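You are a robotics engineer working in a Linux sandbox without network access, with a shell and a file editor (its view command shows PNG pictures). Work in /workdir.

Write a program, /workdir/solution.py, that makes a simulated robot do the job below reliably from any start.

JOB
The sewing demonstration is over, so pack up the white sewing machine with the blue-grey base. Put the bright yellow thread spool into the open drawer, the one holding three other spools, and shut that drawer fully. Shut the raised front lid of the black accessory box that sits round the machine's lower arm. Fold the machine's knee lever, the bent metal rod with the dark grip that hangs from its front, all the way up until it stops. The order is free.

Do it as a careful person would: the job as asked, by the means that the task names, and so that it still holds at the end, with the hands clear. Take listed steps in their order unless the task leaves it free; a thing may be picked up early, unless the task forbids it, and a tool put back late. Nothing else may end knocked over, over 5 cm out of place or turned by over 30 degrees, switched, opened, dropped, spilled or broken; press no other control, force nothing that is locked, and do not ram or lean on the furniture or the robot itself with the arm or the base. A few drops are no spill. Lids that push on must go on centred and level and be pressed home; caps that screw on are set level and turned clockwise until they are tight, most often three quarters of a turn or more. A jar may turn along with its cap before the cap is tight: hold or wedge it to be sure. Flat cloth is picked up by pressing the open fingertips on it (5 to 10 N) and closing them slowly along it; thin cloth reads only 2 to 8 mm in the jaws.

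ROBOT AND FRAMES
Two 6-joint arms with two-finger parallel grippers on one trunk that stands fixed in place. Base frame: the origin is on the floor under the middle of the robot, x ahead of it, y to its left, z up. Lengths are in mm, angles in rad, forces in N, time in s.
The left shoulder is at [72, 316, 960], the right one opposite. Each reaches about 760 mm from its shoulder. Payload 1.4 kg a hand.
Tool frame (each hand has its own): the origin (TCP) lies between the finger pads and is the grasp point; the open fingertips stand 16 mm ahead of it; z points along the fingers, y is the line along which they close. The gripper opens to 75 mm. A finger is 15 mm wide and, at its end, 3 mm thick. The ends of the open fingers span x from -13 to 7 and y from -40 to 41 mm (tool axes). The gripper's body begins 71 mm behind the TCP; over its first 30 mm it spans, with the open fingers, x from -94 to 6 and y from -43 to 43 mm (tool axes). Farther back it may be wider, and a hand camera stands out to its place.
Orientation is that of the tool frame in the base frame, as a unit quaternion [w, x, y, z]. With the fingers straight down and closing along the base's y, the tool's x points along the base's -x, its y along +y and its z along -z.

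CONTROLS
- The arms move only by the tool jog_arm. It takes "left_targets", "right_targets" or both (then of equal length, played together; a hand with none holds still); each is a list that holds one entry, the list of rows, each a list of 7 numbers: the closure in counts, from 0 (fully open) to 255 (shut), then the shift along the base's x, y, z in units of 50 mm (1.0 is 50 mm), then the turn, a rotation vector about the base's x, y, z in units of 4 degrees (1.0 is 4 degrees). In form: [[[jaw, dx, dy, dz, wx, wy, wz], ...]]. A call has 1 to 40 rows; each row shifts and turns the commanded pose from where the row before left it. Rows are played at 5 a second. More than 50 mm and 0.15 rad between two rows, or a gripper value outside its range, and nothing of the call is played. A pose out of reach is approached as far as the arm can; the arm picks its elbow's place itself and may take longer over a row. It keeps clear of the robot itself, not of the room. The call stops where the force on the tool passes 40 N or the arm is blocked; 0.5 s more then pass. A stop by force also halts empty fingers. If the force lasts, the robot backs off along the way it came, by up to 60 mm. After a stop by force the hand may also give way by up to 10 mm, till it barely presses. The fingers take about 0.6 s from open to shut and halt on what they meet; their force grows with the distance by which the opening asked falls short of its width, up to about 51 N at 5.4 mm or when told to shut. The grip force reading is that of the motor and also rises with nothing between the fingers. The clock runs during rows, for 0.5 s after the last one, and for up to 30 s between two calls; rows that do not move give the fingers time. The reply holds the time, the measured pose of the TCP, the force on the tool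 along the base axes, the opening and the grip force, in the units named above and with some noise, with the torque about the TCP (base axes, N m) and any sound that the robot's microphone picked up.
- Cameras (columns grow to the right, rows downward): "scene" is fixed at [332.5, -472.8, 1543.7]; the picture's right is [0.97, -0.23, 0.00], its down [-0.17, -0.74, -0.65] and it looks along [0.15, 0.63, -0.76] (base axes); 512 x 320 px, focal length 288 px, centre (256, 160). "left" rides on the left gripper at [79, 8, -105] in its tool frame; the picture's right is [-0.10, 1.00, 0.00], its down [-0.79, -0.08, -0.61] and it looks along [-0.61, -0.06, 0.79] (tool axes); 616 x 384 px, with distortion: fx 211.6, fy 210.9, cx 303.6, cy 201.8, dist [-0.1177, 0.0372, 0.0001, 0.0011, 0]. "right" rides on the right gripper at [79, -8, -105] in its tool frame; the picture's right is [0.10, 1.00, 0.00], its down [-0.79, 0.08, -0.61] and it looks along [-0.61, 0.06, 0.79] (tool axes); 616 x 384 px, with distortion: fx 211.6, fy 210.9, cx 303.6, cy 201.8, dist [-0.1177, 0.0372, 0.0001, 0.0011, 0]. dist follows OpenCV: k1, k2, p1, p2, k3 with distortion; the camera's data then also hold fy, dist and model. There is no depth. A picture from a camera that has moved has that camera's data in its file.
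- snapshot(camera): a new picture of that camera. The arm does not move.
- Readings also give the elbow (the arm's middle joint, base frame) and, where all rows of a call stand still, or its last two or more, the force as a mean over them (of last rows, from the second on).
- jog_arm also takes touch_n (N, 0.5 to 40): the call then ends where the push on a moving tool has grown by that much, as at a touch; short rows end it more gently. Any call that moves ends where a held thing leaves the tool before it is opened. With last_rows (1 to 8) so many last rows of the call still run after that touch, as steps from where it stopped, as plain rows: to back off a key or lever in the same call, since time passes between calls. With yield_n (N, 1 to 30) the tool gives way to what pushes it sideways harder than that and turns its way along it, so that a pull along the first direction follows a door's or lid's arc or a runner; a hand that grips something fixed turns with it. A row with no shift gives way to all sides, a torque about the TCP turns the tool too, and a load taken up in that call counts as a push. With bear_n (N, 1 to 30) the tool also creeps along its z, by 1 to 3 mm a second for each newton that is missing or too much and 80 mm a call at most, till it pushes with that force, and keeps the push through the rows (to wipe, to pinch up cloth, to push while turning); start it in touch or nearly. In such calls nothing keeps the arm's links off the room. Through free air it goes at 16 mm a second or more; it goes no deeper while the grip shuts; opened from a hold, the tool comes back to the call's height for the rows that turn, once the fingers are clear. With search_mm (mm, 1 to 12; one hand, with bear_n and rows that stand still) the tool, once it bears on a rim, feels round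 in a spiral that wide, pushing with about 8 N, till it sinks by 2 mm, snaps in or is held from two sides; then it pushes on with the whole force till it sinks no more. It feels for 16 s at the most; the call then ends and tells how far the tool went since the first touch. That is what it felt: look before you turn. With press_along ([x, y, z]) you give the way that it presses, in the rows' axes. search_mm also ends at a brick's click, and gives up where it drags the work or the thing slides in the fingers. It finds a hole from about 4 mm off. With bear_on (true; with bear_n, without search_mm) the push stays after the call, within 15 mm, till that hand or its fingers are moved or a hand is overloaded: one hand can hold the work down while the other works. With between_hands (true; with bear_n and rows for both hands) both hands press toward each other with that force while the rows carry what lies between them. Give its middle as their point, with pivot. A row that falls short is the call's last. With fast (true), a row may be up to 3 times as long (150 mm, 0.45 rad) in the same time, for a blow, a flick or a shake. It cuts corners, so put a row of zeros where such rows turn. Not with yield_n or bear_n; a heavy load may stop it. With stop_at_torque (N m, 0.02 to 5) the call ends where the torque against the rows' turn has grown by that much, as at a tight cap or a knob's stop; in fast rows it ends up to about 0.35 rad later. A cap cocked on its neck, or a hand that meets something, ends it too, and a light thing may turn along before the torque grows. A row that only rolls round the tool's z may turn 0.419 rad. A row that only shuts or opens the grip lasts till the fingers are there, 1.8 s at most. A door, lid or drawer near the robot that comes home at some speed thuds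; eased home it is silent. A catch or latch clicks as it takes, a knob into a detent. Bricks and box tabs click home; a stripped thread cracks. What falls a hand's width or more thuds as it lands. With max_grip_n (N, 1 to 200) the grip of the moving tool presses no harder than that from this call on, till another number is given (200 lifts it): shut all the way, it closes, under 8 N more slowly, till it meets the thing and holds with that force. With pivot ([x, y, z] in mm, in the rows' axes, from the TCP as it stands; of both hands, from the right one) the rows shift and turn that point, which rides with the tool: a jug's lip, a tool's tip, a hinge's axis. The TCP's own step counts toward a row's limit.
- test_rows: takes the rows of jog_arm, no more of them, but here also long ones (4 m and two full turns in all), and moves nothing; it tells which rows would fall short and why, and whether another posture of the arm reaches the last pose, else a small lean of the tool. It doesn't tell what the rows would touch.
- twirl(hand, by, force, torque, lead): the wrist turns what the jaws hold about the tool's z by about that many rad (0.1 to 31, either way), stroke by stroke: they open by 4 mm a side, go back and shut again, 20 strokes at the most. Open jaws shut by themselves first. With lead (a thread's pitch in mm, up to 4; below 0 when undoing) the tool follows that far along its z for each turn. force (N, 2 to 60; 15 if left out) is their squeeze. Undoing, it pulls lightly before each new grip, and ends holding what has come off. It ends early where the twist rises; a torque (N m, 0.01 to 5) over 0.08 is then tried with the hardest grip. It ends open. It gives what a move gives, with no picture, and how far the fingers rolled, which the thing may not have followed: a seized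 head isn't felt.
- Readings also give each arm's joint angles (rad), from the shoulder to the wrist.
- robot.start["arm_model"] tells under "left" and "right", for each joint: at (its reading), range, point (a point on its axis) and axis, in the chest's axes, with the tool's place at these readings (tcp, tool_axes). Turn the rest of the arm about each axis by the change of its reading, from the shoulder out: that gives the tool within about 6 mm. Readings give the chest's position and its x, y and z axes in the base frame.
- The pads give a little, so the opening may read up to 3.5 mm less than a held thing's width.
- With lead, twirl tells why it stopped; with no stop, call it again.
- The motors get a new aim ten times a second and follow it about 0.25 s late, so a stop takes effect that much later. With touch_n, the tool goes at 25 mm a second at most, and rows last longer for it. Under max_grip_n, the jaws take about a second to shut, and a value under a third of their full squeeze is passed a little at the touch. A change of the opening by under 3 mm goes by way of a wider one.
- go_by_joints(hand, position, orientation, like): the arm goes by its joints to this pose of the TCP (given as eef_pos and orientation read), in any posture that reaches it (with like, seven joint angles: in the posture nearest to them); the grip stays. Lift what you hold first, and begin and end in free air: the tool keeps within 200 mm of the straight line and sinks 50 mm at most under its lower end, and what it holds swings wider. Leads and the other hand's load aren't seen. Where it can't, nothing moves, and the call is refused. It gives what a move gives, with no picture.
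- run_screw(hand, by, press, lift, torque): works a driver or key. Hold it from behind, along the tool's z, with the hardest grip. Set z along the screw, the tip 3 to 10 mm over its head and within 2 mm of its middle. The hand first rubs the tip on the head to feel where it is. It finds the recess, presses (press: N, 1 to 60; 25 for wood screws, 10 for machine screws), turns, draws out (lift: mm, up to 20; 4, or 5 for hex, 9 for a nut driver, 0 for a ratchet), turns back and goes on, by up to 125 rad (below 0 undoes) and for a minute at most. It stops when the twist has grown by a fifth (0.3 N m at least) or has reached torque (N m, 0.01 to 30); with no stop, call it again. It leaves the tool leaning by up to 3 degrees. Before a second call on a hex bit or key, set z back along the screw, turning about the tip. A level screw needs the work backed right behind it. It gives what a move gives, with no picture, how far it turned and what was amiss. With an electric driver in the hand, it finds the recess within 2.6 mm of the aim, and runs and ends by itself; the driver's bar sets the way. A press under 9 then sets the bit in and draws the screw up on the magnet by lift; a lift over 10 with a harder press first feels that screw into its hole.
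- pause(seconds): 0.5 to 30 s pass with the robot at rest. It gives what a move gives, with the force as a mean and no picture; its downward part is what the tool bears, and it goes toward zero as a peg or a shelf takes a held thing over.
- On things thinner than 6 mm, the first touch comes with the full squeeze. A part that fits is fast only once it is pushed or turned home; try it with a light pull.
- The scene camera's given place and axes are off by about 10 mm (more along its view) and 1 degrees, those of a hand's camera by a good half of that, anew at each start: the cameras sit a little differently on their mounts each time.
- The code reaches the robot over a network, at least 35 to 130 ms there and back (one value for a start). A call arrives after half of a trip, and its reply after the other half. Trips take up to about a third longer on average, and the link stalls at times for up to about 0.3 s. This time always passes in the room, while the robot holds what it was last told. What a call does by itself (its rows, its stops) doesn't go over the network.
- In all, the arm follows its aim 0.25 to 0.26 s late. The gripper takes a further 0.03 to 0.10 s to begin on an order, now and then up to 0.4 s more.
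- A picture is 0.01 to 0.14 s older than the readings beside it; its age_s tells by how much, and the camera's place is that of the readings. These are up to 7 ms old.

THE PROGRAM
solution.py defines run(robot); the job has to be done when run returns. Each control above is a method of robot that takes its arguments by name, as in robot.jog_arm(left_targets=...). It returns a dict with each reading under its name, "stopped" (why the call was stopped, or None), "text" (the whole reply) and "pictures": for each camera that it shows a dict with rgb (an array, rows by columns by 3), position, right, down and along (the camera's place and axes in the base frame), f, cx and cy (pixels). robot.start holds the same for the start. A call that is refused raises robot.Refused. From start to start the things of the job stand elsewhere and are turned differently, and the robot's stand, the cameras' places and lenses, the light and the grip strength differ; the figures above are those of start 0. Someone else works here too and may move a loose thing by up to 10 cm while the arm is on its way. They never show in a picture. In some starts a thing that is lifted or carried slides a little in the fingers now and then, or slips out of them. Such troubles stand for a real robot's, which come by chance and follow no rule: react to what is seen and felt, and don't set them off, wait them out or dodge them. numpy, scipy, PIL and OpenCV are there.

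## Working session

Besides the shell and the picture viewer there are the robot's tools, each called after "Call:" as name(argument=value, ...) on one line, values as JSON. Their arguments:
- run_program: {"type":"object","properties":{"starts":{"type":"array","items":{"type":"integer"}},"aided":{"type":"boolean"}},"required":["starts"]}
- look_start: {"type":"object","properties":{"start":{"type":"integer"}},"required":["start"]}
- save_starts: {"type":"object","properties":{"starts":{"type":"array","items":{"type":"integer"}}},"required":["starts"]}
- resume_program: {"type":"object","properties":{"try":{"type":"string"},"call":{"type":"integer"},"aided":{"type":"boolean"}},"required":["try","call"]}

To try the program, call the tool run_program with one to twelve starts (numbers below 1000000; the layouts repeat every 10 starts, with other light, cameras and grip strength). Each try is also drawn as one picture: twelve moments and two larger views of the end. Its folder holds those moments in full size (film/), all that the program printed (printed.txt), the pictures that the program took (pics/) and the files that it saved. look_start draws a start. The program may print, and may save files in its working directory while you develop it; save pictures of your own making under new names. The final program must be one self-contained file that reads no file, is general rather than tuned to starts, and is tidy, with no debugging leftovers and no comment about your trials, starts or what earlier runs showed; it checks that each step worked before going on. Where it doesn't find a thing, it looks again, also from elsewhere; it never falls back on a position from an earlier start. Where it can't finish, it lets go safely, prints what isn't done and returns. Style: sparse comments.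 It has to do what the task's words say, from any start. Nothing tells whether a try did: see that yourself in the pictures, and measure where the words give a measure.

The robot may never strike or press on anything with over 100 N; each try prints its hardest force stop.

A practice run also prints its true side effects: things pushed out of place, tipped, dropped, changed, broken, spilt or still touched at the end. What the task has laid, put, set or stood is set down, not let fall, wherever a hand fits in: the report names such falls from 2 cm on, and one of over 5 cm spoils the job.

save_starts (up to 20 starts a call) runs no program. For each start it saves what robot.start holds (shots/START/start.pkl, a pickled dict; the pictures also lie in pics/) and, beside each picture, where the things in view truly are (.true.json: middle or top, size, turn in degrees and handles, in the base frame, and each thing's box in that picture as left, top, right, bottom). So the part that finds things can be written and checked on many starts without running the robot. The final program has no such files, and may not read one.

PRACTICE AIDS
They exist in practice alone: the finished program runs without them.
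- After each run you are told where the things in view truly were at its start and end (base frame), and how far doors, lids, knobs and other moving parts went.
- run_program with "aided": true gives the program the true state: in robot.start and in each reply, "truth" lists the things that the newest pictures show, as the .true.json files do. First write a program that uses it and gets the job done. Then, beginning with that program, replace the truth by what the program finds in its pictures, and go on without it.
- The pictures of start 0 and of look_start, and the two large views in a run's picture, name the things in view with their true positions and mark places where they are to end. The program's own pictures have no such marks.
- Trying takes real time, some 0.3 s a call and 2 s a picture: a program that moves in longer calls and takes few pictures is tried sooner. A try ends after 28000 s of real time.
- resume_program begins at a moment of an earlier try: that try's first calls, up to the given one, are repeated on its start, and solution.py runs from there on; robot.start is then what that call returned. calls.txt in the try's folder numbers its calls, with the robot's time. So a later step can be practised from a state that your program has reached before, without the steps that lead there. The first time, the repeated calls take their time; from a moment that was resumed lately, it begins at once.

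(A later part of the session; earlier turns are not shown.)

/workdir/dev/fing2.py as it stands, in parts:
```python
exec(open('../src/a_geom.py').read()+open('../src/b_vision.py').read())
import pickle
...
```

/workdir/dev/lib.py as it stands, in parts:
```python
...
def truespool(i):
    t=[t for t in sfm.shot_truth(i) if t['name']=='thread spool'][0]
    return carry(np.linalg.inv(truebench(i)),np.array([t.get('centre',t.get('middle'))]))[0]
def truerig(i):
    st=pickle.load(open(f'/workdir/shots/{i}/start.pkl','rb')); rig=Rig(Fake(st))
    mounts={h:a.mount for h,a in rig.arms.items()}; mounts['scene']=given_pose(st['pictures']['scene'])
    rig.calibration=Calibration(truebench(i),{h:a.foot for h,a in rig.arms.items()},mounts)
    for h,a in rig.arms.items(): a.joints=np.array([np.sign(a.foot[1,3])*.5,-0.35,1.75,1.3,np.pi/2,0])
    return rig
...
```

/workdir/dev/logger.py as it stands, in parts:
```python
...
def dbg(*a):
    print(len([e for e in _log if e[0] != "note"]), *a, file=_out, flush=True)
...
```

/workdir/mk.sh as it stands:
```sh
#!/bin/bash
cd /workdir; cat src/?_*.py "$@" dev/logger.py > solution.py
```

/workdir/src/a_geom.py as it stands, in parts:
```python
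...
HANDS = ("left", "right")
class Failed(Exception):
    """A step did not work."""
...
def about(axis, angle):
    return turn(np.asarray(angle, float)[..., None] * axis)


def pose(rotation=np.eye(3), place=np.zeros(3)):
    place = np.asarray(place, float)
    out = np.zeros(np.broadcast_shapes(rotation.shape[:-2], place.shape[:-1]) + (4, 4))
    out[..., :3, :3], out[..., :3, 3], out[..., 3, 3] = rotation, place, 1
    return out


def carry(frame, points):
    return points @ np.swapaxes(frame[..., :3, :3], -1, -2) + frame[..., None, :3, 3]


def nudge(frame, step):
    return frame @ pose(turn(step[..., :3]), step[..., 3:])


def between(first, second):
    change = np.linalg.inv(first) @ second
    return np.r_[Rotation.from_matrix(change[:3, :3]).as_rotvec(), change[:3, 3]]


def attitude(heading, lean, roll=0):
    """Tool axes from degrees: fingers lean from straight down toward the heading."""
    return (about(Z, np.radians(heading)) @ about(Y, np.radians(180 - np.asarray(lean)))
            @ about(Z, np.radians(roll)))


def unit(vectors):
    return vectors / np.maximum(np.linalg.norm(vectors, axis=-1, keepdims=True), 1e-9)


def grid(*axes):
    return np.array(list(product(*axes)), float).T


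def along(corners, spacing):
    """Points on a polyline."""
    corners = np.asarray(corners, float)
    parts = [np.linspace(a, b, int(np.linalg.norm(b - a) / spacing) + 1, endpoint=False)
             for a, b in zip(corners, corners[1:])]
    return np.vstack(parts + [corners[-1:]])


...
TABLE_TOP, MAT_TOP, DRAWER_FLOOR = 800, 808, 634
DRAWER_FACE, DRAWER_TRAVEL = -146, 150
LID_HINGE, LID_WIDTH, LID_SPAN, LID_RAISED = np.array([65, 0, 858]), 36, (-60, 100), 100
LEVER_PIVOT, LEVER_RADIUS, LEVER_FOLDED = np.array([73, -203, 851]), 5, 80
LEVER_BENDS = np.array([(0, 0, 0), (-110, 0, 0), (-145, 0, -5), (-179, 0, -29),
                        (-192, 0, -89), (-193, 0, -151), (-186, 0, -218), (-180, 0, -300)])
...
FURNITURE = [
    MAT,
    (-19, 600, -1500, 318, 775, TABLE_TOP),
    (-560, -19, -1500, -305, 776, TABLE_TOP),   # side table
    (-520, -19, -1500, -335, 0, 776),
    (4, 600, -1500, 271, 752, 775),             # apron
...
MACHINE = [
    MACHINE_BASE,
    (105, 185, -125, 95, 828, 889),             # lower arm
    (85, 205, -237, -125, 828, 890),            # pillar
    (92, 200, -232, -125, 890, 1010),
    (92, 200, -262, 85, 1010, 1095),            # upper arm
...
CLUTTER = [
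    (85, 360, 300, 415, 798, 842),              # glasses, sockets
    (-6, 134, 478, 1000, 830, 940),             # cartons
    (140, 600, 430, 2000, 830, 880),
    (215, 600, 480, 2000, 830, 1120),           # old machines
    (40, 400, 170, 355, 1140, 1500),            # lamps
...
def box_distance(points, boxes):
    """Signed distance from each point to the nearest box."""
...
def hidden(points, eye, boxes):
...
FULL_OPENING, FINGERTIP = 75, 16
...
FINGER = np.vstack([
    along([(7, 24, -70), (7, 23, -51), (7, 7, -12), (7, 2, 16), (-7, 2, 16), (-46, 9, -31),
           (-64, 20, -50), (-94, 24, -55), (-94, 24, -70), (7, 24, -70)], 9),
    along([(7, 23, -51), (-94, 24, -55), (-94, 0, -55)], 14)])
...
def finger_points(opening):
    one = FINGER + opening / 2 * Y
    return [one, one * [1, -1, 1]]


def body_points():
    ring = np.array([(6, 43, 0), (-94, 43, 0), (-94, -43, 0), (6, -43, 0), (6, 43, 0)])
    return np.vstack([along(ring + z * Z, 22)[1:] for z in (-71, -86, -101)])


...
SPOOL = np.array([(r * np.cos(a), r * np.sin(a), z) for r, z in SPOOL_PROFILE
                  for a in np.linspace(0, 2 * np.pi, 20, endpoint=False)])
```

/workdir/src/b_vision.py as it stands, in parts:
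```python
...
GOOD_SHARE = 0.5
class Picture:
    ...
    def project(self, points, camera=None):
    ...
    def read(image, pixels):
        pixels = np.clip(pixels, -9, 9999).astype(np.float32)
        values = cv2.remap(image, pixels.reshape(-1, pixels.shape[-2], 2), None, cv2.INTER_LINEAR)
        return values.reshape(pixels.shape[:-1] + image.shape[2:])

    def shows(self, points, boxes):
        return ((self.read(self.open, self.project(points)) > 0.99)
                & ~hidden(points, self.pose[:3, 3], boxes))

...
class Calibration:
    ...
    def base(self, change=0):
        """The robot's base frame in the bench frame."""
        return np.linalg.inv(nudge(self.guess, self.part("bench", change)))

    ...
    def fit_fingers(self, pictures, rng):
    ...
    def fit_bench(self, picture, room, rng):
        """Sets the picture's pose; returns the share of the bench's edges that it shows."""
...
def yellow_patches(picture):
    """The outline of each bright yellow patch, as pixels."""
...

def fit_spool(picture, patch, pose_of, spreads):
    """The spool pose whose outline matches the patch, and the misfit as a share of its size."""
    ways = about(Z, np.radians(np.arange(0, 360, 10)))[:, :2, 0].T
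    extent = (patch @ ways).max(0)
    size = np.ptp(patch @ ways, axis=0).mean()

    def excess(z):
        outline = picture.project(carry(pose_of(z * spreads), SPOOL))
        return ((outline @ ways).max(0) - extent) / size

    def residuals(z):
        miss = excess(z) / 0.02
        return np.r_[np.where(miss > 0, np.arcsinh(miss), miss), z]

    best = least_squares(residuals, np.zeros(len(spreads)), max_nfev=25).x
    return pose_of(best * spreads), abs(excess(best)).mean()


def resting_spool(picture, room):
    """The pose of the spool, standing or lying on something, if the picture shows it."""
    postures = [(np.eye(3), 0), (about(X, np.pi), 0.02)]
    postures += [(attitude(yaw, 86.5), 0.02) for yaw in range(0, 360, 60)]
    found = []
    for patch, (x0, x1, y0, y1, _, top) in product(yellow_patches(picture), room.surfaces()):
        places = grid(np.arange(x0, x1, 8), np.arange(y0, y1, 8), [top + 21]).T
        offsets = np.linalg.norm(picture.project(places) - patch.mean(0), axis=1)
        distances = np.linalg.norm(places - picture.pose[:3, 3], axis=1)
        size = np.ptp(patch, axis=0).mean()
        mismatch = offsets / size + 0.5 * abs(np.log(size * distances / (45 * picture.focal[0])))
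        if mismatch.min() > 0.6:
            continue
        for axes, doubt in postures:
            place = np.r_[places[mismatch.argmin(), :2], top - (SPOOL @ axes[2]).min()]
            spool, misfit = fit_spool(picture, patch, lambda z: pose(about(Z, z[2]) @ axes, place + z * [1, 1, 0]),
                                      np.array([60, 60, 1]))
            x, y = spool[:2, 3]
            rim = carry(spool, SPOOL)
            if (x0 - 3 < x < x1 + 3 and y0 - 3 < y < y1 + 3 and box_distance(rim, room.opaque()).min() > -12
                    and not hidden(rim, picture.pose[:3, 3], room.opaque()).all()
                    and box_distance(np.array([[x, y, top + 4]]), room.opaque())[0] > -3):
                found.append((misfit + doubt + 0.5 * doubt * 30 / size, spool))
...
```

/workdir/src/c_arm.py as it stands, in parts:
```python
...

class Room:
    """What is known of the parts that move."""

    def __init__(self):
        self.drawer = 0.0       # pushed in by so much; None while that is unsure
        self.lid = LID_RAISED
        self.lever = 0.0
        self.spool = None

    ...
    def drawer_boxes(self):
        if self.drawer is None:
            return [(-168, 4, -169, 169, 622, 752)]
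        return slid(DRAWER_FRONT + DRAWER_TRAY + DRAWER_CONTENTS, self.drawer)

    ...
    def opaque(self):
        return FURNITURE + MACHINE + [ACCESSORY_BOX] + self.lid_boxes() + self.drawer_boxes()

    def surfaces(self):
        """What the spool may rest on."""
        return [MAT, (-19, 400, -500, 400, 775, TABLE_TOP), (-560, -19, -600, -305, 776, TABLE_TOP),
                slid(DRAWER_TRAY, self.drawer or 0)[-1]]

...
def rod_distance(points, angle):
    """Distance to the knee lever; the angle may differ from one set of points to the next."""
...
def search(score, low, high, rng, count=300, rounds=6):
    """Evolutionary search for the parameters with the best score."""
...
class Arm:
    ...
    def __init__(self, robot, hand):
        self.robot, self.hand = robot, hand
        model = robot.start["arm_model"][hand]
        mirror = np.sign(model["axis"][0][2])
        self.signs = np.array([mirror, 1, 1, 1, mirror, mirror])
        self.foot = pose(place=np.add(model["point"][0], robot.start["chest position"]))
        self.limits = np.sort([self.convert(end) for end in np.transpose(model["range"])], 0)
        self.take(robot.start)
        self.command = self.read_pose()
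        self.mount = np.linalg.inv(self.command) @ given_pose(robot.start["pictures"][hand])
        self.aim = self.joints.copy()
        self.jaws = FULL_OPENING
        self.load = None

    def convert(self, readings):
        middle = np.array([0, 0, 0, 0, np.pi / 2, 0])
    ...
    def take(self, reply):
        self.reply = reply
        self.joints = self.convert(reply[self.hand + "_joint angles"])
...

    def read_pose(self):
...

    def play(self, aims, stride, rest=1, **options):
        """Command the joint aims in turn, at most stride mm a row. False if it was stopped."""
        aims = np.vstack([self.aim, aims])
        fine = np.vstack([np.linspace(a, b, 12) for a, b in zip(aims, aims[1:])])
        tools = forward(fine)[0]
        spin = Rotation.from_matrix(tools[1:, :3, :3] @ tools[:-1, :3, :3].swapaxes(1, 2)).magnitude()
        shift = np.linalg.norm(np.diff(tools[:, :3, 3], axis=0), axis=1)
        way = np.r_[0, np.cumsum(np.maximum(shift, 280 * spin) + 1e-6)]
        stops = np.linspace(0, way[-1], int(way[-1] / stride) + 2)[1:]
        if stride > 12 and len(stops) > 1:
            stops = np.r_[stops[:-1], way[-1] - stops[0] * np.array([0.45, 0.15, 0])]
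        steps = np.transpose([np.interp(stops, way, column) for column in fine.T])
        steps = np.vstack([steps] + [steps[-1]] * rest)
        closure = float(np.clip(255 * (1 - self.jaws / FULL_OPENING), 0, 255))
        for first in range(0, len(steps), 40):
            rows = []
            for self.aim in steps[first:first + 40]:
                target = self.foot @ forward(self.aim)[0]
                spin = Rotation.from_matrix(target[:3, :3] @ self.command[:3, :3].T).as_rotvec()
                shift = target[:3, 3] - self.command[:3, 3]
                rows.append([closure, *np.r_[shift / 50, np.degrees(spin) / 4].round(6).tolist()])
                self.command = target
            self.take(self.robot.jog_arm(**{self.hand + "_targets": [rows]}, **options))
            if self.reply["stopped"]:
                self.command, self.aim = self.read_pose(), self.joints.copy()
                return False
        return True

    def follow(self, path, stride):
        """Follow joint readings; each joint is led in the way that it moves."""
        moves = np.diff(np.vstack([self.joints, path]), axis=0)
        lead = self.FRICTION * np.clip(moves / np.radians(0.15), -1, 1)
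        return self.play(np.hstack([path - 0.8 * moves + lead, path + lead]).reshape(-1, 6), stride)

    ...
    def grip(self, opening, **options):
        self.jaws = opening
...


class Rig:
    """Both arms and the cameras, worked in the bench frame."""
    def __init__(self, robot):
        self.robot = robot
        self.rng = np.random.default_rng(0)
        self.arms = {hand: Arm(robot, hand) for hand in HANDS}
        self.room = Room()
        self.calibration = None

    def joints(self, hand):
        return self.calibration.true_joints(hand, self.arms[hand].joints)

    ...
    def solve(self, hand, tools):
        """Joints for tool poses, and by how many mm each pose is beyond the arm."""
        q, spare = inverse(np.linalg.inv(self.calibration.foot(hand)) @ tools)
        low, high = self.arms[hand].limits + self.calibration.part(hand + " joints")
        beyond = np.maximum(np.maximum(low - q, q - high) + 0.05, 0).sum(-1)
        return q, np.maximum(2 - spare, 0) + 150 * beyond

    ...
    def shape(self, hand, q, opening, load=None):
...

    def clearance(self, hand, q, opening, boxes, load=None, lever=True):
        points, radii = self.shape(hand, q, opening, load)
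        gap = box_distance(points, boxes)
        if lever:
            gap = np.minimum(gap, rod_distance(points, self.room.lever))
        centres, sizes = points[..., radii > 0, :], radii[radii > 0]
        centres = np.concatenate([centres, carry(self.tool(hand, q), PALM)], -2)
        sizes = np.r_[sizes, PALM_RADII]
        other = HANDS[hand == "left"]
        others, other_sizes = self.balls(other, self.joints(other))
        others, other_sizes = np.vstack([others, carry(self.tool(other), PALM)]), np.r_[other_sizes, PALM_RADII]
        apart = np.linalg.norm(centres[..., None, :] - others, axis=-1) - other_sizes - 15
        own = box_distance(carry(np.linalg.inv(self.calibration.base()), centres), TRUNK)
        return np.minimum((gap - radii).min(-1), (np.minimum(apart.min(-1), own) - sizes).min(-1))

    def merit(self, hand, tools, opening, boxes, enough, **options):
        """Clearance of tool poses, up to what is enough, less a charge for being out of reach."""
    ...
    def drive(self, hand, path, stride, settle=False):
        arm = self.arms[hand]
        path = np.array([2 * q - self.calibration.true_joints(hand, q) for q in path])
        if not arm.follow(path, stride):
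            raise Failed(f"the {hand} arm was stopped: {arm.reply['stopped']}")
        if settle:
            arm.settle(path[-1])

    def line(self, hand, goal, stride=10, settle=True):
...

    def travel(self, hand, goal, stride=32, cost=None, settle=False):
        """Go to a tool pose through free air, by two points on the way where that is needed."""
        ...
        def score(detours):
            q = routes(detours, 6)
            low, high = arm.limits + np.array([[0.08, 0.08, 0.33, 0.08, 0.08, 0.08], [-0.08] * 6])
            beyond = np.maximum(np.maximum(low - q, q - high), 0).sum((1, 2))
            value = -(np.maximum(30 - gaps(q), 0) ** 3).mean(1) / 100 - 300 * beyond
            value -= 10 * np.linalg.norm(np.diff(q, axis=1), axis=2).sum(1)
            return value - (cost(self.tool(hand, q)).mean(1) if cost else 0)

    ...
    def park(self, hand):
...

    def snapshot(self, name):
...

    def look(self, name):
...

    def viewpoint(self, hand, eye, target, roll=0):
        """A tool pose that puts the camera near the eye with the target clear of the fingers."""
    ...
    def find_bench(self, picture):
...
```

```bash
cd /workdir && python3 - <<'E'
s=open('src/b_vision.py').read()
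i=s.index('def fit_spool(')
s=s[:i]+'''def fit_spool(picture, patch, pose_of, spreads):
    """The spool pose whose outline matches the patch, and the misfit (good: below 1)."""
    ways = about(Z, np.radians(np.arange(0, 360, 15)))[:, :2, 0].T
    extent = (patch @ ways).max(0)
    noise = 0.6 + 0.01 * np.ptp(patch @ ways, axis=0).mean()

    def residuals(z):
        outline = picture.project(carry(pose_of(z[1:] * spreads), SPOOL))
        blur = 0.7 + 0.25 * z[0]
        excess = ((outline @ ways).max(0) - blur - extent) / noise
        return np.r_[np.where(excess > 0, np.arcsinh(excess), excess), z]

    best = least_squares(residuals, np.zeros(len(spreads) + 1), max_nfev=25)
    return pose_of(best.x[1:] * spreads), best.cost / len(extent)


def resting_spool(picture, room):
    """The pose of the spool, standing or lying on something, if the picture shows it."""
    postures = [(np.eye(3), 0), (about(X, np.pi), 0.3)]
    postures += [(attitude(yaw, 86.5), 0.3) for yaw in range(0, 360, 60)]
    eye, solid, found = picture.pose[:3, 3], room.opaque(), [(2, None)]
    for patch, (x0, x1, y0, y1, _, top) in product(yellow_patches(picture), room.surfaces()):
        places = grid(np.arange(x0, x1, 8), np.arange(y0, y1, 8), [top + 21]).T
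        size = np.ptp(patch, axis=0).mean()
        expected = 45 * picture.focal[0] / np.linalg.norm(places - eye, axis=1)
        mismatch = np.linalg.norm(picture.project(places) - patch.mean(0), axis=1) / size
        mismatch += 0.5 * abs(np.log(size / expected))
        for axes, doubt in postures if mismatch.min() < 0.6 else []:
            place = np.r_[places[mismatch.argmin(), :2], top - (SPOOL @ axes[2]).min()]
            spool, misfit = fit_spool(picture, patch, lambda z: pose(about(Z, z[3]) @ axes, place + z[:3]),
                                      np.array([60, 60, 1.5, 1]))
            foot = np.array([[*spool[:2, 3], top + 2]])
            if (box_distance(foot, [(x0, x1, y0, y1, 0, top)]) < 5 and box_distance(foot, solid) > -2
                    and not hidden(carry(spool, SPOOL), eye, solid).all()):
                found.append((misfit + doubt, spool))
    picture.misfit = min(f[0] for f in found)  #DEV
    return min(found, key=lambda entry: entry[0])[1]


def held_spool(picture, expected):
    """The pose of the spool between the fingers, if the picture shows it there."""
    fits = [fit_spool(picture, patch, lambda z: nudge(expected, z), np.array([0.2, 0.2, 0.01, 6, 6, 6]))
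            for patch in yellow_patches(picture)[:1]]
    picture.misfit = [f[1] for f in fits]  #DEV
    return next((spool for spool, misfit in fits if misfit < 3), None)
'''
open('src/b_vision.py','w').write(s)

s=open('src/a_geom.py').read()
s=s.replace('''    return np.vstack([along(ring + z * Z, 22)[1:] for z in (-71, -86, -101)])''','''    palm = along([(6, 0, -64), (-94, 0, -64)], 14)
    return np.vstack([palm] + [along(ring + z * Z, 22)[1:] for z in (-71, -86, -101)])''')
open('src/a_geom.py','w').write(s)

s=open('src/c_arm.py').read()
s=s.replace('''        aims = np.vstack([self.aim, aims])
''','''        aims = np.vstack([self.aim, np.clip(aims, *self.limits)])
''')
s=s.replace('''        self.take(robot.start)
''','''        self.limits += [[0.03, 0.03, 0.32, 0.03, 0.03, 0.03], [-0.03] * 6]
        self.take(robot.start)
''')
s=s.replace('''            if self.reply["stopped"]:
                self.command, self.aim = self.read_pose(), self.joints.copy()
                return False
''','''            if self.reply["stopped"] or "out of reach" in self.reply["text"]:
                self.command, self.aim, self.adrift = self.read_pose(), self.joints.copy(), True
            if self.reply["stopped"]:
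                return False
''')
s=s.replace('''        self.load = None

''','''        self.load = None        # the held spool's pose in the tool frame
        self.adrift = False     # the commanded pose is only roughly known

''')
s=s.replace('''    def follow(self, path, stride):''','''    def anchor(self):
        """Make the commanded pose known again by commanding it outright."""
        orientation = np.roll(Rotation.from_matrix(self.command[:3, :3]).as_quat(), 1)
        try:
            self.take(self.robot.go_by_joints(
                hand=self.hand, position=self.command[:3, 3].tolist(), orientation=orientation.tolist(),
                like=list(self.reply[self.hand + "_joint angles"])))
            self.adrift = bool(self.reply["stopped"])
        except self.robot.Refused:
            pass

    def follow(self, path, stride):''')
s=s.replace('''np.maximum(np.maximum(low - q, q - high) + 0.05, 0).sum(-1)''','''np.maximum(np.maximum(low - q, q - high) + 0.02, 0).sum(-1)''')
s=s.replace('''            low, high = arm.limits + np.array([[0.08, 0.08, 0.33, 0.08, 0.08, 0.08], [-0.08] * 6])
            beyond = np.maximum(np.maximum(low - q, q - high), 0).sum((1, 2))''','''            beyond = np.maximum(np.maximum(arm.limits[0] - q, q - arm.limits[1]) + 0.05, 0).sum((1, 2))''')
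s=s.replace('''        arm = self.arms[hand]
        start, end = self.joints(hand), self.solve(hand, goal)[0]''','''        arm = self.arms[hand]
        if arm.adrift:
            arm.anchor()
        start, end = self.joints(hand), self.solve(hand, goal)[0]''')
s=s.replace('''        self.calibration = None
''','''        self.calibration = None
        self.calibrated = set()
''')
s+='''
    def view(self, hand, eye, target, roll=0):
        self.travel(hand, self.viewpoint(hand, eye, target, roll)[0])

    def engage(self, hand):
        """Clear the other arm away; at first use, calibrate this one on views of the bench."""
        self.park(HANDS[hand == "left"])
        if hand in self.calibrated:
            return
        self.arms[hand].jaws = FULL_OPENING
        side = np.array([1, 1 if hand == "left" else -1, 1])
        for shift in (0, 40, -40):
            pictures = []
            for eye, target, roll in CALIBRATION_VIEWS:
                self.view(hand, side * eye + shift * Y, side * target, side[1] * roll)
                pictures.append(self.snapshot(hand))
            self.calibration.fit_fingers(pictures, self.rng)
            shares = [self.calibration.fit_bench(picture, self.room, self.rng) for picture in pictures]
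            if np.median(shares) >= GOOD_SHARE:
                self.calibrated.add(hand)
                return
        raise Failed(f"the {hand} camera does not find the bench")

    def shift(self, hand, way, stride=12):
        self.line(hand, pose(place=way) @ self.tool(hand), stride, settle=False)

    def withdraw(self, hand, distance):
        self.shift(hand, -distance * self.tool(hand)[:3, 2])

    def press(self, hand, way, least, most):
        """Push on in steps of 3 mm till the tool stands still with the command least mm ahead.

        Returns False if it has not stalled within most mm.
        """
        arm = self.arms[hand]
        start, stalled = self.tool(hand), 0
        path = self.solve(hand, pose(place=np.arange(0, most + 1, 3)[:, None] * way) @ start)[0]
        for step in np.diff(path, axis=0):
            before = self.tool(hand)[:3, 3]
            if not arm.play([arm.aim + step], 2, rest=2):
                return True
            stalled = stalled + 3 if (self.tool(hand)[:3, 3] - before) @ way < 1 else 0
            dbg("press", self.tool(hand)[:3, 3], self.calibration.base()[:3, :3] @ arm.force)  #DEV
            if stalled >= least or -way @ self.calibration.base()[:3, :3] @ arm.force > 22:
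                return True
        return False
'''
s=s.replace('''class Room:''','''# Camera place, the point that it looks at and its roll, for the left hand.
CALIBRATION_VIEWS = [((-300, 170, 1060), (-20, 0, 770), 0), ((-200, 30, 1100), (-20, -60, 770), 35),
                     ((-330, 40, 960), (-20, 40, 740), -25), ((-170, 90, 1020), (-30, 30, 740), 0)]


class Room:''')
open('src/c_arm.py','w').write(s)
E
cat > src/d_job.py <<'E'


# ---------------------------------------------------------------- the spool

def backed(tools, distances):
    """Tool poses drawn back along their fingers by each of the distances."""
    return tools[..., None, :, :] @ pose(place=-np.outer(distances, Z))


def standing(spool):
    return abs(spool[2, 2]) > 0.8


def in_drawer(spool):
    return spool[2, 3] < DRAWER_FLOOR + 80


def find_spool(rig):
    for hand in HANDS:
        rig.park(hand)
    spool = resting_spool(rig.look("scene"), rig.room)
    nearest = min(HANDS, key=lambda hand: np.linalg.norm(rig.calibration.foot(hand)[:2, 3]))
    for eye, target in (((-130, 150, 1060), (30, 160, 830)), ((-130, -30, 930), (-50, -30, 650)),
                        ((-150, -60, 1060), (20, -100, 830)), ((-130, 70, 930), (-50, 70, 650))):
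        if spool is None:
            rig.engage(nearest)
            rig.view(nearest, eye, target)
            spool = resting_spool(rig.look(nearest), rig.room)
    if spool is None:
        raise Failed("the yellow spool is nowhere to be seen")
    rig.room.spool = spool


def plan_grasp(rig, hand):
    spool, boxes = rig.room.spool, rig.room.boxes(spool=False)

    def tools(p):
        axes = attitude(p[:, 0], p[:, 1])
        height = np.interp(p[:, 1], [45, 75], [13, 7]) if standing(spool) else 5 + 0 * p[:, 1]
        return pose(axes, spool[:3, 3] + height[:, None] * Z - p[:, 2:] * axes[:, :, 2])

    def score(p):
        value = rig.merit(hand, backed(tools(p), [0, 30, 60]), FULL_OPENING, boxes, 12).min(1)
        value -= 0.1 * abs(p[:, 1] - 25) + 0.3 * p[:, 2] + 0.01 * abs(p[:, 0] - heading)
        if not standing(spool):
            skew = np.radians(p[:, 0]) - np.arctan2(spool[1, 2], spool[0, 2])
            value -= 12 * abs(np.sin(2 * skew)) + 3 * abs(np.sin(skew))
        return value

    heading = rig.heading(hand, spool[:3, 3])
    best, value = search(score, [heading - 100, 0, 0], [heading + 100, 95, 8], rig.rng, 100, 8)
    dbg("grasp", hand, spool[:3, 3], spool[:3, 2], best, value)  #DEV
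    return tools(best[None])[0], value


def plan_setting(rig, hand, load, region, level, rise, bonus=lambda places: 0):
    """Where and how to set the held spool down: poses from above to there, and their worth."""
    boxes = [box for box in rig.room.boxes(spool=False) if box[4] < 1100]
    others = [(*box[:5], box[5] + 10) for box in boxes if box[5] > level]
    heights = np.linspace(rise, 0, int(rise / 35) + 2)
    opening = np.ptp(carry(load, SPOOL)[:, 1]) + 5

    def tools(p):
        axes = attitude(*p[:, 2:5].T)
        place = np.c_[p[:, :2] - (axes @ load[:3, 3])[:, :2], level - (axes[:, 2] @ carry(load, SPOOL).T).min(1)]
        return pose(axes[:, None], place[:, None] + heights[:, None] * (Z + p[:, 5:] * X)[:, None])

    def score(p):
        path = tools(p)
        spools = path @ load
        value = np.minimum(rig.merit(hand, path, opening, boxes, 10).min(1),
                           box_distance(carry(spools, SPOOL), others).min((1, 2)) + 2)
        tilt = np.degrees(np.arccos(np.minimum(abs(spools[:, -1, 2, 2]), 1)))
        return value - np.interp(tilt, [0, 10, 20, 35, 60, 90], [0, 1, 4, 20, 20, 12]) + bonus(p[:, :2])

    options = []
    for heading in rig.heading(hand, [*np.mean(region, 0), 0]) + np.array([-70, 0, 70]):
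        options.append(search(score, [*region[0], heading - 45, -10, -25, -0.3],
                              [*region[1], heading + 45, 95, 25, 0.1], rig.rng, 70, 16))
    best, value = max(options, key=lambda option: option[1])
    dbg("setting", hand, best, [round(float(o[1]), 1) for o in options])  #DEV
    return tools(best[None])[0], value - bonus(best[:2])


def plan_stowing(rig, hand, load):
    return plan_setting(rig, hand, load, [(-95, -120), (-50, 30)], DRAWER_FLOOR, 195)


def choose_hand(rig, stower):
    values = {hand: plan_grasp(rig, hand)[1] + 6 * (hand in stower) for hand in HANDS}
    return max(values, key=values.get)


def sight_spool(rig, hand):
    """Update the spool's pose from the hand's camera; returns how far it is from where it was."""
    picture = rig.look(hand)
    seen = resting_spool(picture, rig.room)
    before, rig.room.spool = rig.room.spool, seen
    if seen is None:
        raise Failed("the spool is not where it was")
    dbg("sight", seen[:3, 3], seen[:3, 2], picture.misfit)  #DEV
    return np.linalg.norm(seen[:3, 3] - before[:3, 3]) + 25 * np.linalg.norm(np.cross(seen[:3, 2], before[:3, 2]))


def check_hold(rig, hand):
    arm = rig.arms[hand]
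    picture = rig.look(hand)
    tool = rig.tool(hand)
    seen = held_spool(picture, tool @ arm.load)
    if arm.opening < 18 or seen is None:
        raise Failed("the spool is not in the fingers")
    dbg("hold", between(tool @ arm.load, seen) * [57, 57, 57, 1, 1, 1], arm.opening, picture.misfit)  #DEV
    before, arm.load = arm.load, np.linalg.inv(tool) @ seen
    return np.linalg.norm(carry(arm.load, SPOOL) - carry(before, SPOOL), axis=1).max()


def pick_spool(rig, hand):
    arm = rig.arms[hand]
    arm.jaws = FULL_OPENING
    for _ in range(4):
        grasp, value = plan_grasp(rig, hand)
        offset = grasp[:3, 3] - rig.room.spool[:3, 3]
        rig.travel(hand, backed(grasp, [70])[0])
        if sight_spool(rig, hand) < 6:
            break
    if rig.solve(hand, grasp)[1] > 5:
        raise Failed(f"the {hand} hand does not reach the spool")
    for distance in (35, 0):
        rig.line(hand, backed(pose(grasp[:3, :3], rig.room.spool[:3, 3] + offset), [distance])[0])
        if sight_spool(rig, hand) > 12:
            raise Failed("the spool has moved")
    rig.line(hand, pose(grasp[:3, :3], rig.room.spool[:3, 3] + offset))
    arm.grip(0, max_grip_n=30)
    arm.load, rig.room.spool = np.linalg.inv(rig.tool(hand)) @ rig.room.spool, None
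    arm.load[1, 3] = 0
    rig.shift(hand, 18 * Z, 6)
    check_hold(rig, hand)


def set_spool_down(rig, hand, plan):
    """Carry the spool low over table and drawer, lower it as planned and let go."""
    arm = rig.arms[hand]

    def fall(tools):
        places = (tools @ arm.load)[..., :3, 3]
        below = [(5, 60, -330, 290, 0, 2000), (-100, 20, -120, 120, 0, 2000)]
        return np.maximum(box_distance(places, below), 0) + 0.3 * np.maximum(places[..., 2] - 860, 0)

    path = plan(arm.load)[0]
    rig.travel(hand, path[0], 20, fall)
    for _ in range(3):
        if check_hold(rig, hand) < 5:
            break
        path = plan(arm.load)[0]
        rig.travel(hand, path[0], 20)
    for tool in path[2:-1:2].tolist() + [pose(place=10 * Z) @ path[-1], path[-1]]:
        tool = np.array(tool)
        rig.line(hand, tool, 8)
        dbg("lower", tool[:3, 3], rig.tool(hand)[:3, 3] - tool[:3, 3], arm.force)  #DEV
        check_hold(rig, hand)
    rig.room.spool = rig.tool(hand) @ arm.load
    arm.grip(arm.opening + 11)
    arm.load = None
    rig.line(hand, path[len(path) // 2], 8, settle=False)
    rig.line(hand, pose(place=20 * Z) @ path[0], 16, settle=False)
    arm.grip(FULL_OPENING)
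    sight_spool(rig, hand)


def stow_spool(rig):
    room = rig.room
    if room.spool is None:
        find_spool(rig)
    usual = np.linalg.inv(pose(attitude(0, 32), 13 * Z))
    worth = {hand: plan_stowing(rig, hand, usual)[1] for hand in HANDS}
    stowers = [hand for hand in HANDS if worth[hand] > max(worth.values()) - 6]
    home = rig.calibration.foot(max(worth, key=worth.get))[:2, 3]
    for regrasps in range(3):
        if in_drawer(room.spool):
            return
        hand = choose_hand(rig, stowers)
        rig.engage(hand)
        pick_spool(rig, hand)
        load = rig.arms[hand].load
        upright = standing(rig.tool(hand) @ load)
        if hand in stowers and (regrasps or not upright or plan_stowing(rig, hand, load)[1] > 0):
            set_spool_down(rig, hand, lambda load: plan_stowing(rig, hand, load))
        else:
            set_spool_down(rig, hand, lambda load: plan_setting(
                rig, hand, load, [(20, -110), (30, 230)], MAT_TOP, 20,
                lambda places: -0.2 * np.linalg.norm(places - home, axis=-1)))
    if not in_drawer(room.spool):
        raise Failed("the spool is not in the drawer")


# ---------------------------------------------------------------- drawer, lid and lever

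def fingertip_at(axes, places):
    return pose(axes, places - FINGERTIP * axes[..., 2])


def reached(rig, hand, way):
    """How far the shut fingers reach in a direction."""
    return (carry(rig.tool(hand), np.vstack(finger_points(0)))[np.tile(FINGER[:, 2] > 0, 2)] @ way).max()


def shut_drawer(rig):
    room = rig.room
    shut = DRAWER_FACE + DRAWER_TRAVEL
    depths = np.array([DRAWER_FACE - 45, DRAWER_FACE + 20, shut - 70, shut - 14, shut])
    boxes = FURNITURE + MACHINE + CLUTTER

    def tools(p):
        places = np.c_[0 * p[:, 0], p[:, :2]][:, None] + depths[:, None] * X
        return fingertip_at(attitude(p[:, 2], p[:, 3])[:, None], places)

    def plan(hand):
        def score(p):
            value = rig.merit(hand, tools(p), 0, boxes, 22).min(1)
            value -= rig.solve(hand, pose(place=30 * X) @ tools(p)[:, -1])[1]
            return value - 0.02 * abs(p[:, 0]) - 0.1 * abs(p[:, 2]) + 4 * (hand in rig.calibrated)
        return *search(score, [-120, 650, -40, 68], [120, 685, 40, 95], rig.rng, 80, 8), hand

    best, value, hand = max(map(plan, HANDS), key=lambda option: option[1])
    dbg("drawer", hand, best, value)  #DEV
    path = tools(best[None])[0]
    rig.engage(hand)
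    rig.arms[hand].jaws = 0
    rig.travel(hand, path[0])
    rig.look(hand)
    room.drawer = None
    rig.line(hand, path[-2], 8, settle=False)
    rig.line(hand, path[-1], 3, settle=False)
    rig.press(hand, X, 12, 45)
    gap = shut - reached(rig, hand, X)
    dbg("drawer gap", gap)  #DEV
    rig.shift(hand, -90 * X)
    if gap > 8:
        raise Failed(f"the drawer stands {gap:.0f} mm open")
    room.drawer = DRAWER_TRAVEL
    room.spool = None


def lid_points(angle, radius, lift):
    angle = np.radians(angle)
    return LID_HINGE + (about(Y, -angle) @ np.stack(np.broadcast_arrays(radius, 0, lift), -1)[..., None])[..., 0]


def lid_looks_raised(picture, room):
    points = lid_points(LID_RAISED, np.array([20, 25, 30]), 0)[:, None] + np.arange(-50, 60, 5)[:, None] * Y
    points = points.reshape(-1, 3)
    points = points[picture.shows(points, FURNITURE + MACHINE)]
    if len(points) < 10:
        return None
    dark = picture.read(picture.rgb, picture.project(points)).max(-1) < 70
    dbg("lid dark", len(points), dark.mean())  #DEV
    return dark.mean() > 0.6


def shut_lid(rig):
    arc = lid_points(np.array([LID_RAISED, LID_RAISED, 80, 60, 40, 20, 0]),
                     np.array([22, 22, 23, 24, 25, 26, 26]), np.array([45, 10, 6, 6, 6, 7, 9]))
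    boxes = FURNITURE + MACHINE[2:] + CLUTTER + rig.room.drawer_boxes()

    def tools(p):
        return fingertip_at(attitude(p[:, 1], p[:, 2])[:, None], arc + p[:, :1, None] * Y)

    def plan(hand):
        def score(p):
            value = rig.merit(hand, tools(p), 0, boxes, 20).min(1)
            value -= rig.solve(hand, pose(place=10 * X - 15 * Z) @ tools(p)[:, -1])[1]
            return value - 0.05 * abs(p[:, 1]) - 0.05 * abs(p[:, 2] - 55) + 4 * (hand in rig.calibrated)
        return *search(score, [-8, -60, 35], [2, 60, 80], rig.rng, 80, 8), hand

    best, value, hand = max(map(plan, HANDS), key=lambda option: option[1])
    dbg("lid", hand, best, value)  #DEV
    path = tools(best[None])[0]
    rig.engage(hand)
    rig.arms[hand].jaws = 0
    rig.travel(hand, path[0])
    lid_looks_raised(rig.look(hand), rig.room)
    rig.line(hand, path[1])
    rig.drive(hand, rig.solve(hand, path[2:])[0], 3)
    rig.press(hand, -Z, 6, 24)
    dbg("lid top", -reached(rig, hand, -Z))  #DEV
    rig.shift(hand, 45 * Z - 20 * X)
    rig.shift(hand, -70 * X)
    if lid_looks_raised(rig.look(hand), rig.room) is not False:
        pass
    rig.room.lid = 0


def fold_lever(rig):
    room = rig.room
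    rod = along(LEVER_BENDS[2:], 2)[:-10]
    angles = np.linspace(room.lever, LEVER_FOLDED, 17)

    def tools(p, angles):
        """Poses that hold the rod; p: place on it, then swing round it and pitch, at first and last."""
        index = np.minimum(p[:, 0] * len(rod), len(rod) - 2).astype(int)
        down = rod[index + 1] - rod[index]
        slope = np.arctan2(-down[:, 0], -down[:, 2])[:, None] + np.radians(angles)
        swing, pitch = (p[:, k, None] + p[:, k + 1, None] * angles / LEVER_FOLDED for k in (1, 3))
        places = LEVER_PIVOT + (about(Y, np.radians(angles)) @ rod[index][:, None, :, None])[..., 0]
        return pose(about(Y, slope) @ attitude(swing, pitch), places)

    def plan(hand):
        def score(p):
            held = tools(p, angles[::4])
            path = np.concatenate([backed(held[:, 0], [50]), held, backed(held[:, -1], [50])], 1)
            levers = np.r_[angles[0], angles[::4], angles[-1]]
            value = np.min([rig.merit(hand, path[:, k], 56, boxes, 14, lever=angle)
                            for k, angle in enumerate(levers)], 0)
            value -= rig.solve(hand, tools(p, angles[-1:] + 8))[1][:, 0]
            return value - 0.08 * abs(p[:, 2]) - 0.02 * abs(p[:, 4]) + 3 * (hand in rig.calibrated)
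        return *search(score, [0, -100, -40, 30, -100], [1, 100, 40, 130, 30], rig.rng, 150, 12), hand

    boxes = room.boxes()
    options = list(map(plan, HANDS))
    best, value, hand = max(options, key=lambda option: option[1])
    dbg("lever", options)  #DEV
    path = tools(best[None], angles)[0]
    if PLAN_ONLY: return  #DEV
    arm = rig.arms[hand]
    rig.engage(hand)
    arm.jaws = 56
    rig.travel(hand, backed(path[0], [50])[0])
    rig.look(hand)
    rig.line(hand, path[0])
    rig.look(hand)  #DEV
    arm.grip(0, max_grip_n=20)
    dbg("rod", arm.opening)  #DEV
    for k in range(1, len(path), 4):
        rig.drive(hand, rig.solve(hand, path[k:k + 4])[0], 8)
        dbg("fold", path[k + 3][:3, 3], between(path[k + 3], rig.tool(hand)) * [57, 57, 57, 1, 1, 1], arm.opening, arm.force)  #DEV
        rig.snapshot(hand)  #DEV
    room.lever = LEVER_FOLDED
    rig.press(hand, unit(np.cross(Y, path[-1][:3, 3] - LEVER_PIVOT)), 12, 60)
    arm.grip(56)
    rig.withdraw(hand, 50)
    rig.look(hand)
    rig.view(hand, (-230, 0, 1050), (-100, -203, 950))
    rig.look(hand)


def begin(robot):
    rig = Rig(robot)
    rig.find_bench(Picture("scene", robot.start["pictures"]["scene"]))
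    for hand in HANDS:
        rig.shift(hand, max(1000 - rig.tool(hand)[2, 3], 20) * Z, 30)
        rig.park(hand)
    return rig

PLAN_ONLY = False  #DEV


def run(robot):
    rig = begin(robot)
    for step in (stow_spool, shut_drawer, shut_lid, fold_lever):
        dbg("STEP", step.__name__)  #DEV
        try:
            step(rig)
        except Failed as error:
            print(error)
    for hand in HANDS:
        rig.park(hand)
    rig.look("scene")
E
python3 - <<'E'
s=open('/workdir/src/c_arm.py').read()
s=s.replace('''load=None, lever=True):
        points, radii = self.shape(hand, q, opening, load)
        gap = box_distance(points, boxes)
        if lever:
            gap = np.minimum(gap, rod_distance(points, self.room.lever))
''','''load=None, lever=None):
        points, radii = self.shape(hand, q, opening, load)
        lever = self.room.lever if lever is None else lever
        gap = np.minimum(box_distance(points, boxes), rod_distance(points, lever))
''')
open('/workdir/src/c_arm.py','w').write(s)
E
echo 'dbg=print' >> dev/lib.py
cat > dev/t11.py <<'E'
exec(open('/workdir/dev/lib.py').read())
PLAN_ONLY=True
class Stop(Exception): pass
def stop(*a): raise Stop
for i in (0,6,4,2,5):
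    rig=truerig(i); rig.engage=stop; print('---',i); t=time.time()
    rig.room.spool=pose(place=truespool(i))
    for f in (stow_spool,shut_drawer,shut_lid,fold_lever):
        try: f(rig)
        except Stop: pass
        if f is shut_drawer: rig.room.drawer=150
    print(time.time()-t)
E
python3 dev/t11.py | sed 's/array//g;s/np.float64//g'
```

```text
--- 0
setting left [ -55.3 -118.6  -80.5   37.7   14.5   -0.3] [6.7, 8.6, 3.5]
setting right [-73.9 -55.9   0.1  32.7  -0.1  -0.2] [-6.0, 1.8, -7.5]
grasp left [ 33.8 156.1 833. ] [0. 0. 1.] [-29.8  26.9   0. ] 11.728706486322853
grasp right [ 33.8 156.1 833. ] [0. 0. 1.] [14.8 78.5  8. ] 2.445321373789053
drawer left [  0.1 678.4 -10.1  78.8] 20.986044086728533
lid left [-8.   0.1 58.3] 19.830740519606774
lever [(([  0.5, -60. ,   0. ,  79. ,   0. ]), (13.999243521743406), 'left'), (([  0.7, -50.7, -26.6,  69.1,  29.4]), (11.283852813779108), 'right')]
8.201268434524536
--- 6
setting left [-60.6 -93.4 -83.9  31.8  10.5  -0.2] [6.9, 7.4, 3.6]
setting right [-86.5 -29.3  -9.3  41.1   2.   -0.3] [-9.4, -8.2, -8.6]
grasp left [ 21.3 168.6 833. ] [0. 0. 1.] [-35.6  25.    0. ] 11.962123123136957
grasp right [ 21.3 168.6 833. ] [0. 0. 1.] [12.2 88.1  8. ] -33.10419594479704
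drawer left [  0.7 676.3  -7.6  78.7] 21.229888619469254
lid left [-8.   0.1 58.3] 19.830740519606774
lever [(([  0.5, -97.7,  -0. ,  83.9,  -0. ]), (13.99981147464343), 'left'), (([  0.7,  -9.8, -40. ,  87.4,  30. ]), (1.5987695114200595), 'right')]
7.629615306854248
--- 4
setting left [-61.  -34.2 -82.4  28.6  10.3  -0.1] [5.3, 7.2, 1.7]
setting right [-74.  -44.7   1.7  30.    1.6  -0.1] [2.8, 4.2, 0.5]
grasp left [ 15.2  67.7 833. ] [0. 0. 1.] [-5.  31.7  0.1] 10.710890795930897
grasp right [ 15.2  67.7 833. ] [0. 0. 1.] [-3.6 42.9  0. ] 10.202503300958318
drawer right [-83.1 684.2   0.   75.6] 20.32640831152447
lid left [-4.6 -3.6 59.4] 19.60191156763314
lever [(([  0.2, -84.5, -12.5,  83.9,  30. ]), (5.389418585371267), 'left'), (([  0.6, -86.8,  -0. ,  81.1,  11.7]), (13.764518879036682), 'right')]
7.450294494628906
--- 2
setting left [-74.9 -15.1  -7.9  29.4  -8.4  -0.1] [0.1, 2.9, 2.8]
setting right [-74.8 -97.9  -0.6  29.9  -0.9  -0.2] [4.6, 3.1, -0.2]
grasp left [ 29. 142. 833.] [0. 0. 1.] [-14.3  41.5   0. ] 10.32010982211168
grasp right [ 29. 142. 833.] [0. 0. 1.] [38.4 89.1  8. ] -67.89680956928386
drawer left [ 23.6 685.   -0.8  75.6] 21.452676317167686
lid left [ 1.3 -2.  75.3] 18.882375946744915
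lever [(([  0.5, -65.5, -28.4,  80.9,  30. ]), (7.1909044138070195), 'left'), (([  0.9, -17.5,   9.6,  70.9,  30. ]), (12.62981323472427), 'right')]
8.104035377502441
--- 5
setting left [-95.   30.  -48.2  78.1  14.   -0.1] [-102.7, -87.4, -95.0]
setting right [-74.2 -55.8  -1.6  30.2  -1.1  -0.2] [2.3, 4.2, -4.1]
grasp left [ 33. 231. 833.] [0. 0. 1.] [-21.7  72.8   0. ] 7.210983043739345
grasp right [ 33. 231. 833.] [0. 0. 1.] [24.8 77.1  2.8] 5.935061041621715
drawer right [ 91.4 685.   -0.2  75.4] 20.138675431938015
lid right [-2.9  0.  72.9] 19.10270030583295
lever [(([  0.5, -53. , -38. ,  91.5,  30. ]), (-651.7853121945666), 'left'), (([  1. , -51.7,   0. ,  81.8,   9.5]), (13.80954354702523), 'right')]
5.867434024810791
```

```bash
cd /workdir && sed -i 's/rod = along(LEVER_BENDS\[2:\], 2)\[:-10\]/rod = along(LEVER_BENDS[2:], 2)[:-17]/' src/d_job.py && ./mk.sh
```

```text
(no output)
```

Call:
run_program(starts=[0,5])

```text
start 0: the program ran to its end; ended at 235 s after 125 calls; force stops 0; side effects: none; picture: runs/007_start0/film.png
truly, at the start (base frame, mm): thread spool middle [436.0, 347.0, 833.0], turned 179.0 degrees; notions drawer top [523.0, 213.0, 634.0], turned -45.0 degrees; notions drawer middle [520.0, 210.0, 665.0], slid to 150.0 (shut 0.0, open 270.0); accessory box front lid middle [548.0, 268.0, 875.0], turned to 100.0 degrees (shut 0.0, open 100.0); folding knee lever arm middle [688.0, 91.0, 851.0], turned to -0.0 degrees (shut 0.0, open 80.0); blind stitch box lid middle [162.0, 664.0, 917.0], turned -45.0 degrees; buttonhole kit box lid middle [138.0, 685.0, 864.0], turned -45.0 degrees; lamp holder middle [317.0, 659.0, 850.0], turned -45.0 degrees; safety glasses middle [389.0, 565.0, 818.0], turned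 -142.0 degrees; needle bar middle [284.0, 796.0, 942.0], slid to 0.1 (shut -2.0, open 27.0); wrench socket middle [438.0, 631.0, 824.0], turned -45.0 degrees; wrench socket middle [452.0, 616.0, 824.0], turned -45.0 degrees; leather offcut middle [481.0, 431.0, 812.0], turned -45.0 degrees; wrench socket middle [464.0, 628.0, 824.0], turned -45.0 degrees; wrench socket middle [476.0, 640.0, 824.0], turned -45.0 degrees; socket holder middle [467.0, 660.0, 812.0], turned -45.0 degrees
truly, at the end (base frame, mm): notions drawer middle [626.0, 316.0, 665.0], slid to -0.0 (shut 0.0, open 270.0); accessory box front lid middle [568.0, 288.0, 863.0], turned to -0.0 degrees (shut 0.0, open 100.0); folding knee lever arm middle [713.0, 117.0, 893.0], turned to 80.0 degrees (shut 0.0, open 80.0); clamp lamp shade middle [439.0, 486.0, 1264.0], turned to 0.0 degrees (shut -30.0, open 30.0); leather offcut middle [481.0, 432.0, 812.0], turned -45.0 degrees; leather patch middle [484.0, 431.0, 809.0], turned -45.0 degrees; presser foot middle [589.0, 362.0, 918.0], slid to -0.0 (shut 0.0, open 12.0); safety glasses middle [389.0, 565.0, 818.0], turned -142.0 degrees; blind stitch box lid middle [162.0, 664.0, 917.0], turned -45.0 degrees; bobbin cover lid middle [618.0, 318.0, 889.0], turned to -0.0 degrees (shut 0.0, open 110.0); stitch width slider middle [646.0, 210.0, 1033.0], slid to 0.0 (shut 0.0, open 62.0); lamp holder middle [317.0, 659.0, 850.0], turned -45.0 degrees; accessory box middle [608.0, 328.0, 842.0], turned -45.0 degrees; accessory box rear lid middle [648.0, 368.0, 863.0], turned to -0.0 degrees (shut 0.0, open 100.0); buttonhole kit box lid middle [138.0, 685.0, 864.0], turned -45.0 degrees
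truly, parts that move: notions drawer slides from 0 (shut) to 270 (open) mm: 150 at the start, -0 to 150 on the way, -0 at the end; accessory box front lid turns from 0 (shut) to 100 (open) degrees: 100 at the start, -0 to 100 on the way, -0 at the end; folding knee lever arm turns from 0 (shut) to 80 (open) degrees: -0 at the start, -0 to 80 on the way, 80 at the end; needle bar slides from -2 (shut) to 27 (open) mm: 0.1 at the start, 0.1 to 0.1 on the way, 0.1 at the end; thread take-up lever slides from -2 (shut) to 30 (open) mm: 0.1 at the start, 0.1 to 0.1 on the way, 0.1 at the end; thread tension dial turns from 0 (shut) to 180 (open) degrees: 90 at the start, 90 to 90 on the way, 90 at the end; clamp lamp shade turns from -30 (shut) to 30 (open) degrees: 0 at the start, 0 to 0 on the way, 0 at the end; presser foot slides from 0 (shut) to 12 (open) mm: -0 at the start, -0 to -0 on the way, -0 at the end
the spool is not where it was

start 5: the program ran to its end; ended at 136 s after 72 calls; force stops 0; side effects: none; picture: runs/007_start5/film.png
truly, at the start (base frame, mm): thread spool middle [753.0, 12.0, 833.0], turned -90.0 degrees; notions drawer top [720.0, -219.0, 634.0], turned -90.0 degrees; notions drawer middle [716.0, -219.0, 665.0], slid to 150.0 (shut 0.0, open 270.0); accessory box front lid middle [777.0, -199.0, 875.0], turned to 100.0 degrees (shut 0.0, open 100.0); folding knee lever arm middle [751.0, -422.0, 851.0], turned to -0.0 degrees (shut 0.0, open 80.0); knee lever middle [606.0, -422.0, 657.0], turned to -0.0 degrees (shut 0.0, open 12.0); pencil middle [620.0, -230.0, 638.0], turned -87.0 degrees; tape measure middle [670.0, -130.0, 667.0], turned -80.0 degrees; button thread spool middle [710.0, -262.0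, 656.0], turned -90.0 degrees; button thread spool middle [700.0, -210.0, 656.0], turned -90.0 degrees; blind stitch box middle [784.0, 355.0, 912.0], turned -90.0 degrees; blind stitch box lid middle [784.0, 355.0, 917.0], turned -90.0 degrees; buttonhole kit box lid middle [782.0, 387.0, 864.0], turned -90.0 degrees; button thread spool middle [720.0, -314.0, 656.0], turned -90.0 degrees; buttonhole kit box middle [782.0, 387.0, 859.0], turned -90.0 degrees; full bobbin middle [804.0, -209.0, 836.0], turned -90.0 degrees
truly, at the end (base frame, mm): thread spool middle [761.0, 25.0, 833.0], turned -95.0 degrees; notions drawer top [870.0, -219.0, 634.0], turned -90.0 degrees; notions drawer middle [866.0, -219.0, 665.0], slid to -0.0 (shut 0.0, open 270.0); accessory box front lid middle [805.0, -197.0, 863.0], turned to -0.0 degrees (shut 0.0, open 100.0); folding knee lever arm middle [785.0, -421.0, 893.0], turned to 80.0 degrees (shut 0.0, open 80.0); knee lever middle [569.0, -419.0, 1001.0], turned to -0.0 degrees (shut 0.0, open 12.0)
truly, parts that move: notions drawer slides from 0 (shut) to 270 (open) mm: 150 at the start, -0 to 150 on the way, -0 at the end; accessory box front lid turns from 0 (shut) to 100 (open) degrees: 100 at the start, -0 to 100 on the way, -0 at the end; folding knee lever arm turns from 0 (shut) to 80 (open) degrees: -0 at the start, -0 to 80 on the way, 80 at the end; knee lever turns from 0 (shut) to 12 (open) degrees: -0 at the start, -0 to -0 on the way, -0 at the end; stitch width slider slides from 0 (shut) to 62 (open) mm: 0 at the start, 0 to 0 on the way, 0 at the end; stitch length lever turns from 0 (shut) to 56 (open) degrees: 0 at the start, 0 to 0.1 on the way, 0.1 at the end; hand wheel turns from 0 (shut) to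 360 (open) degrees: 0 at the start, 0 to 0 on the way, 0 at the end; clutch knob turns from 0 (shut) to 60 (open) degrees: 0 at the start, 0 to 0 on the way, 0 at the end
the spool has moved
```

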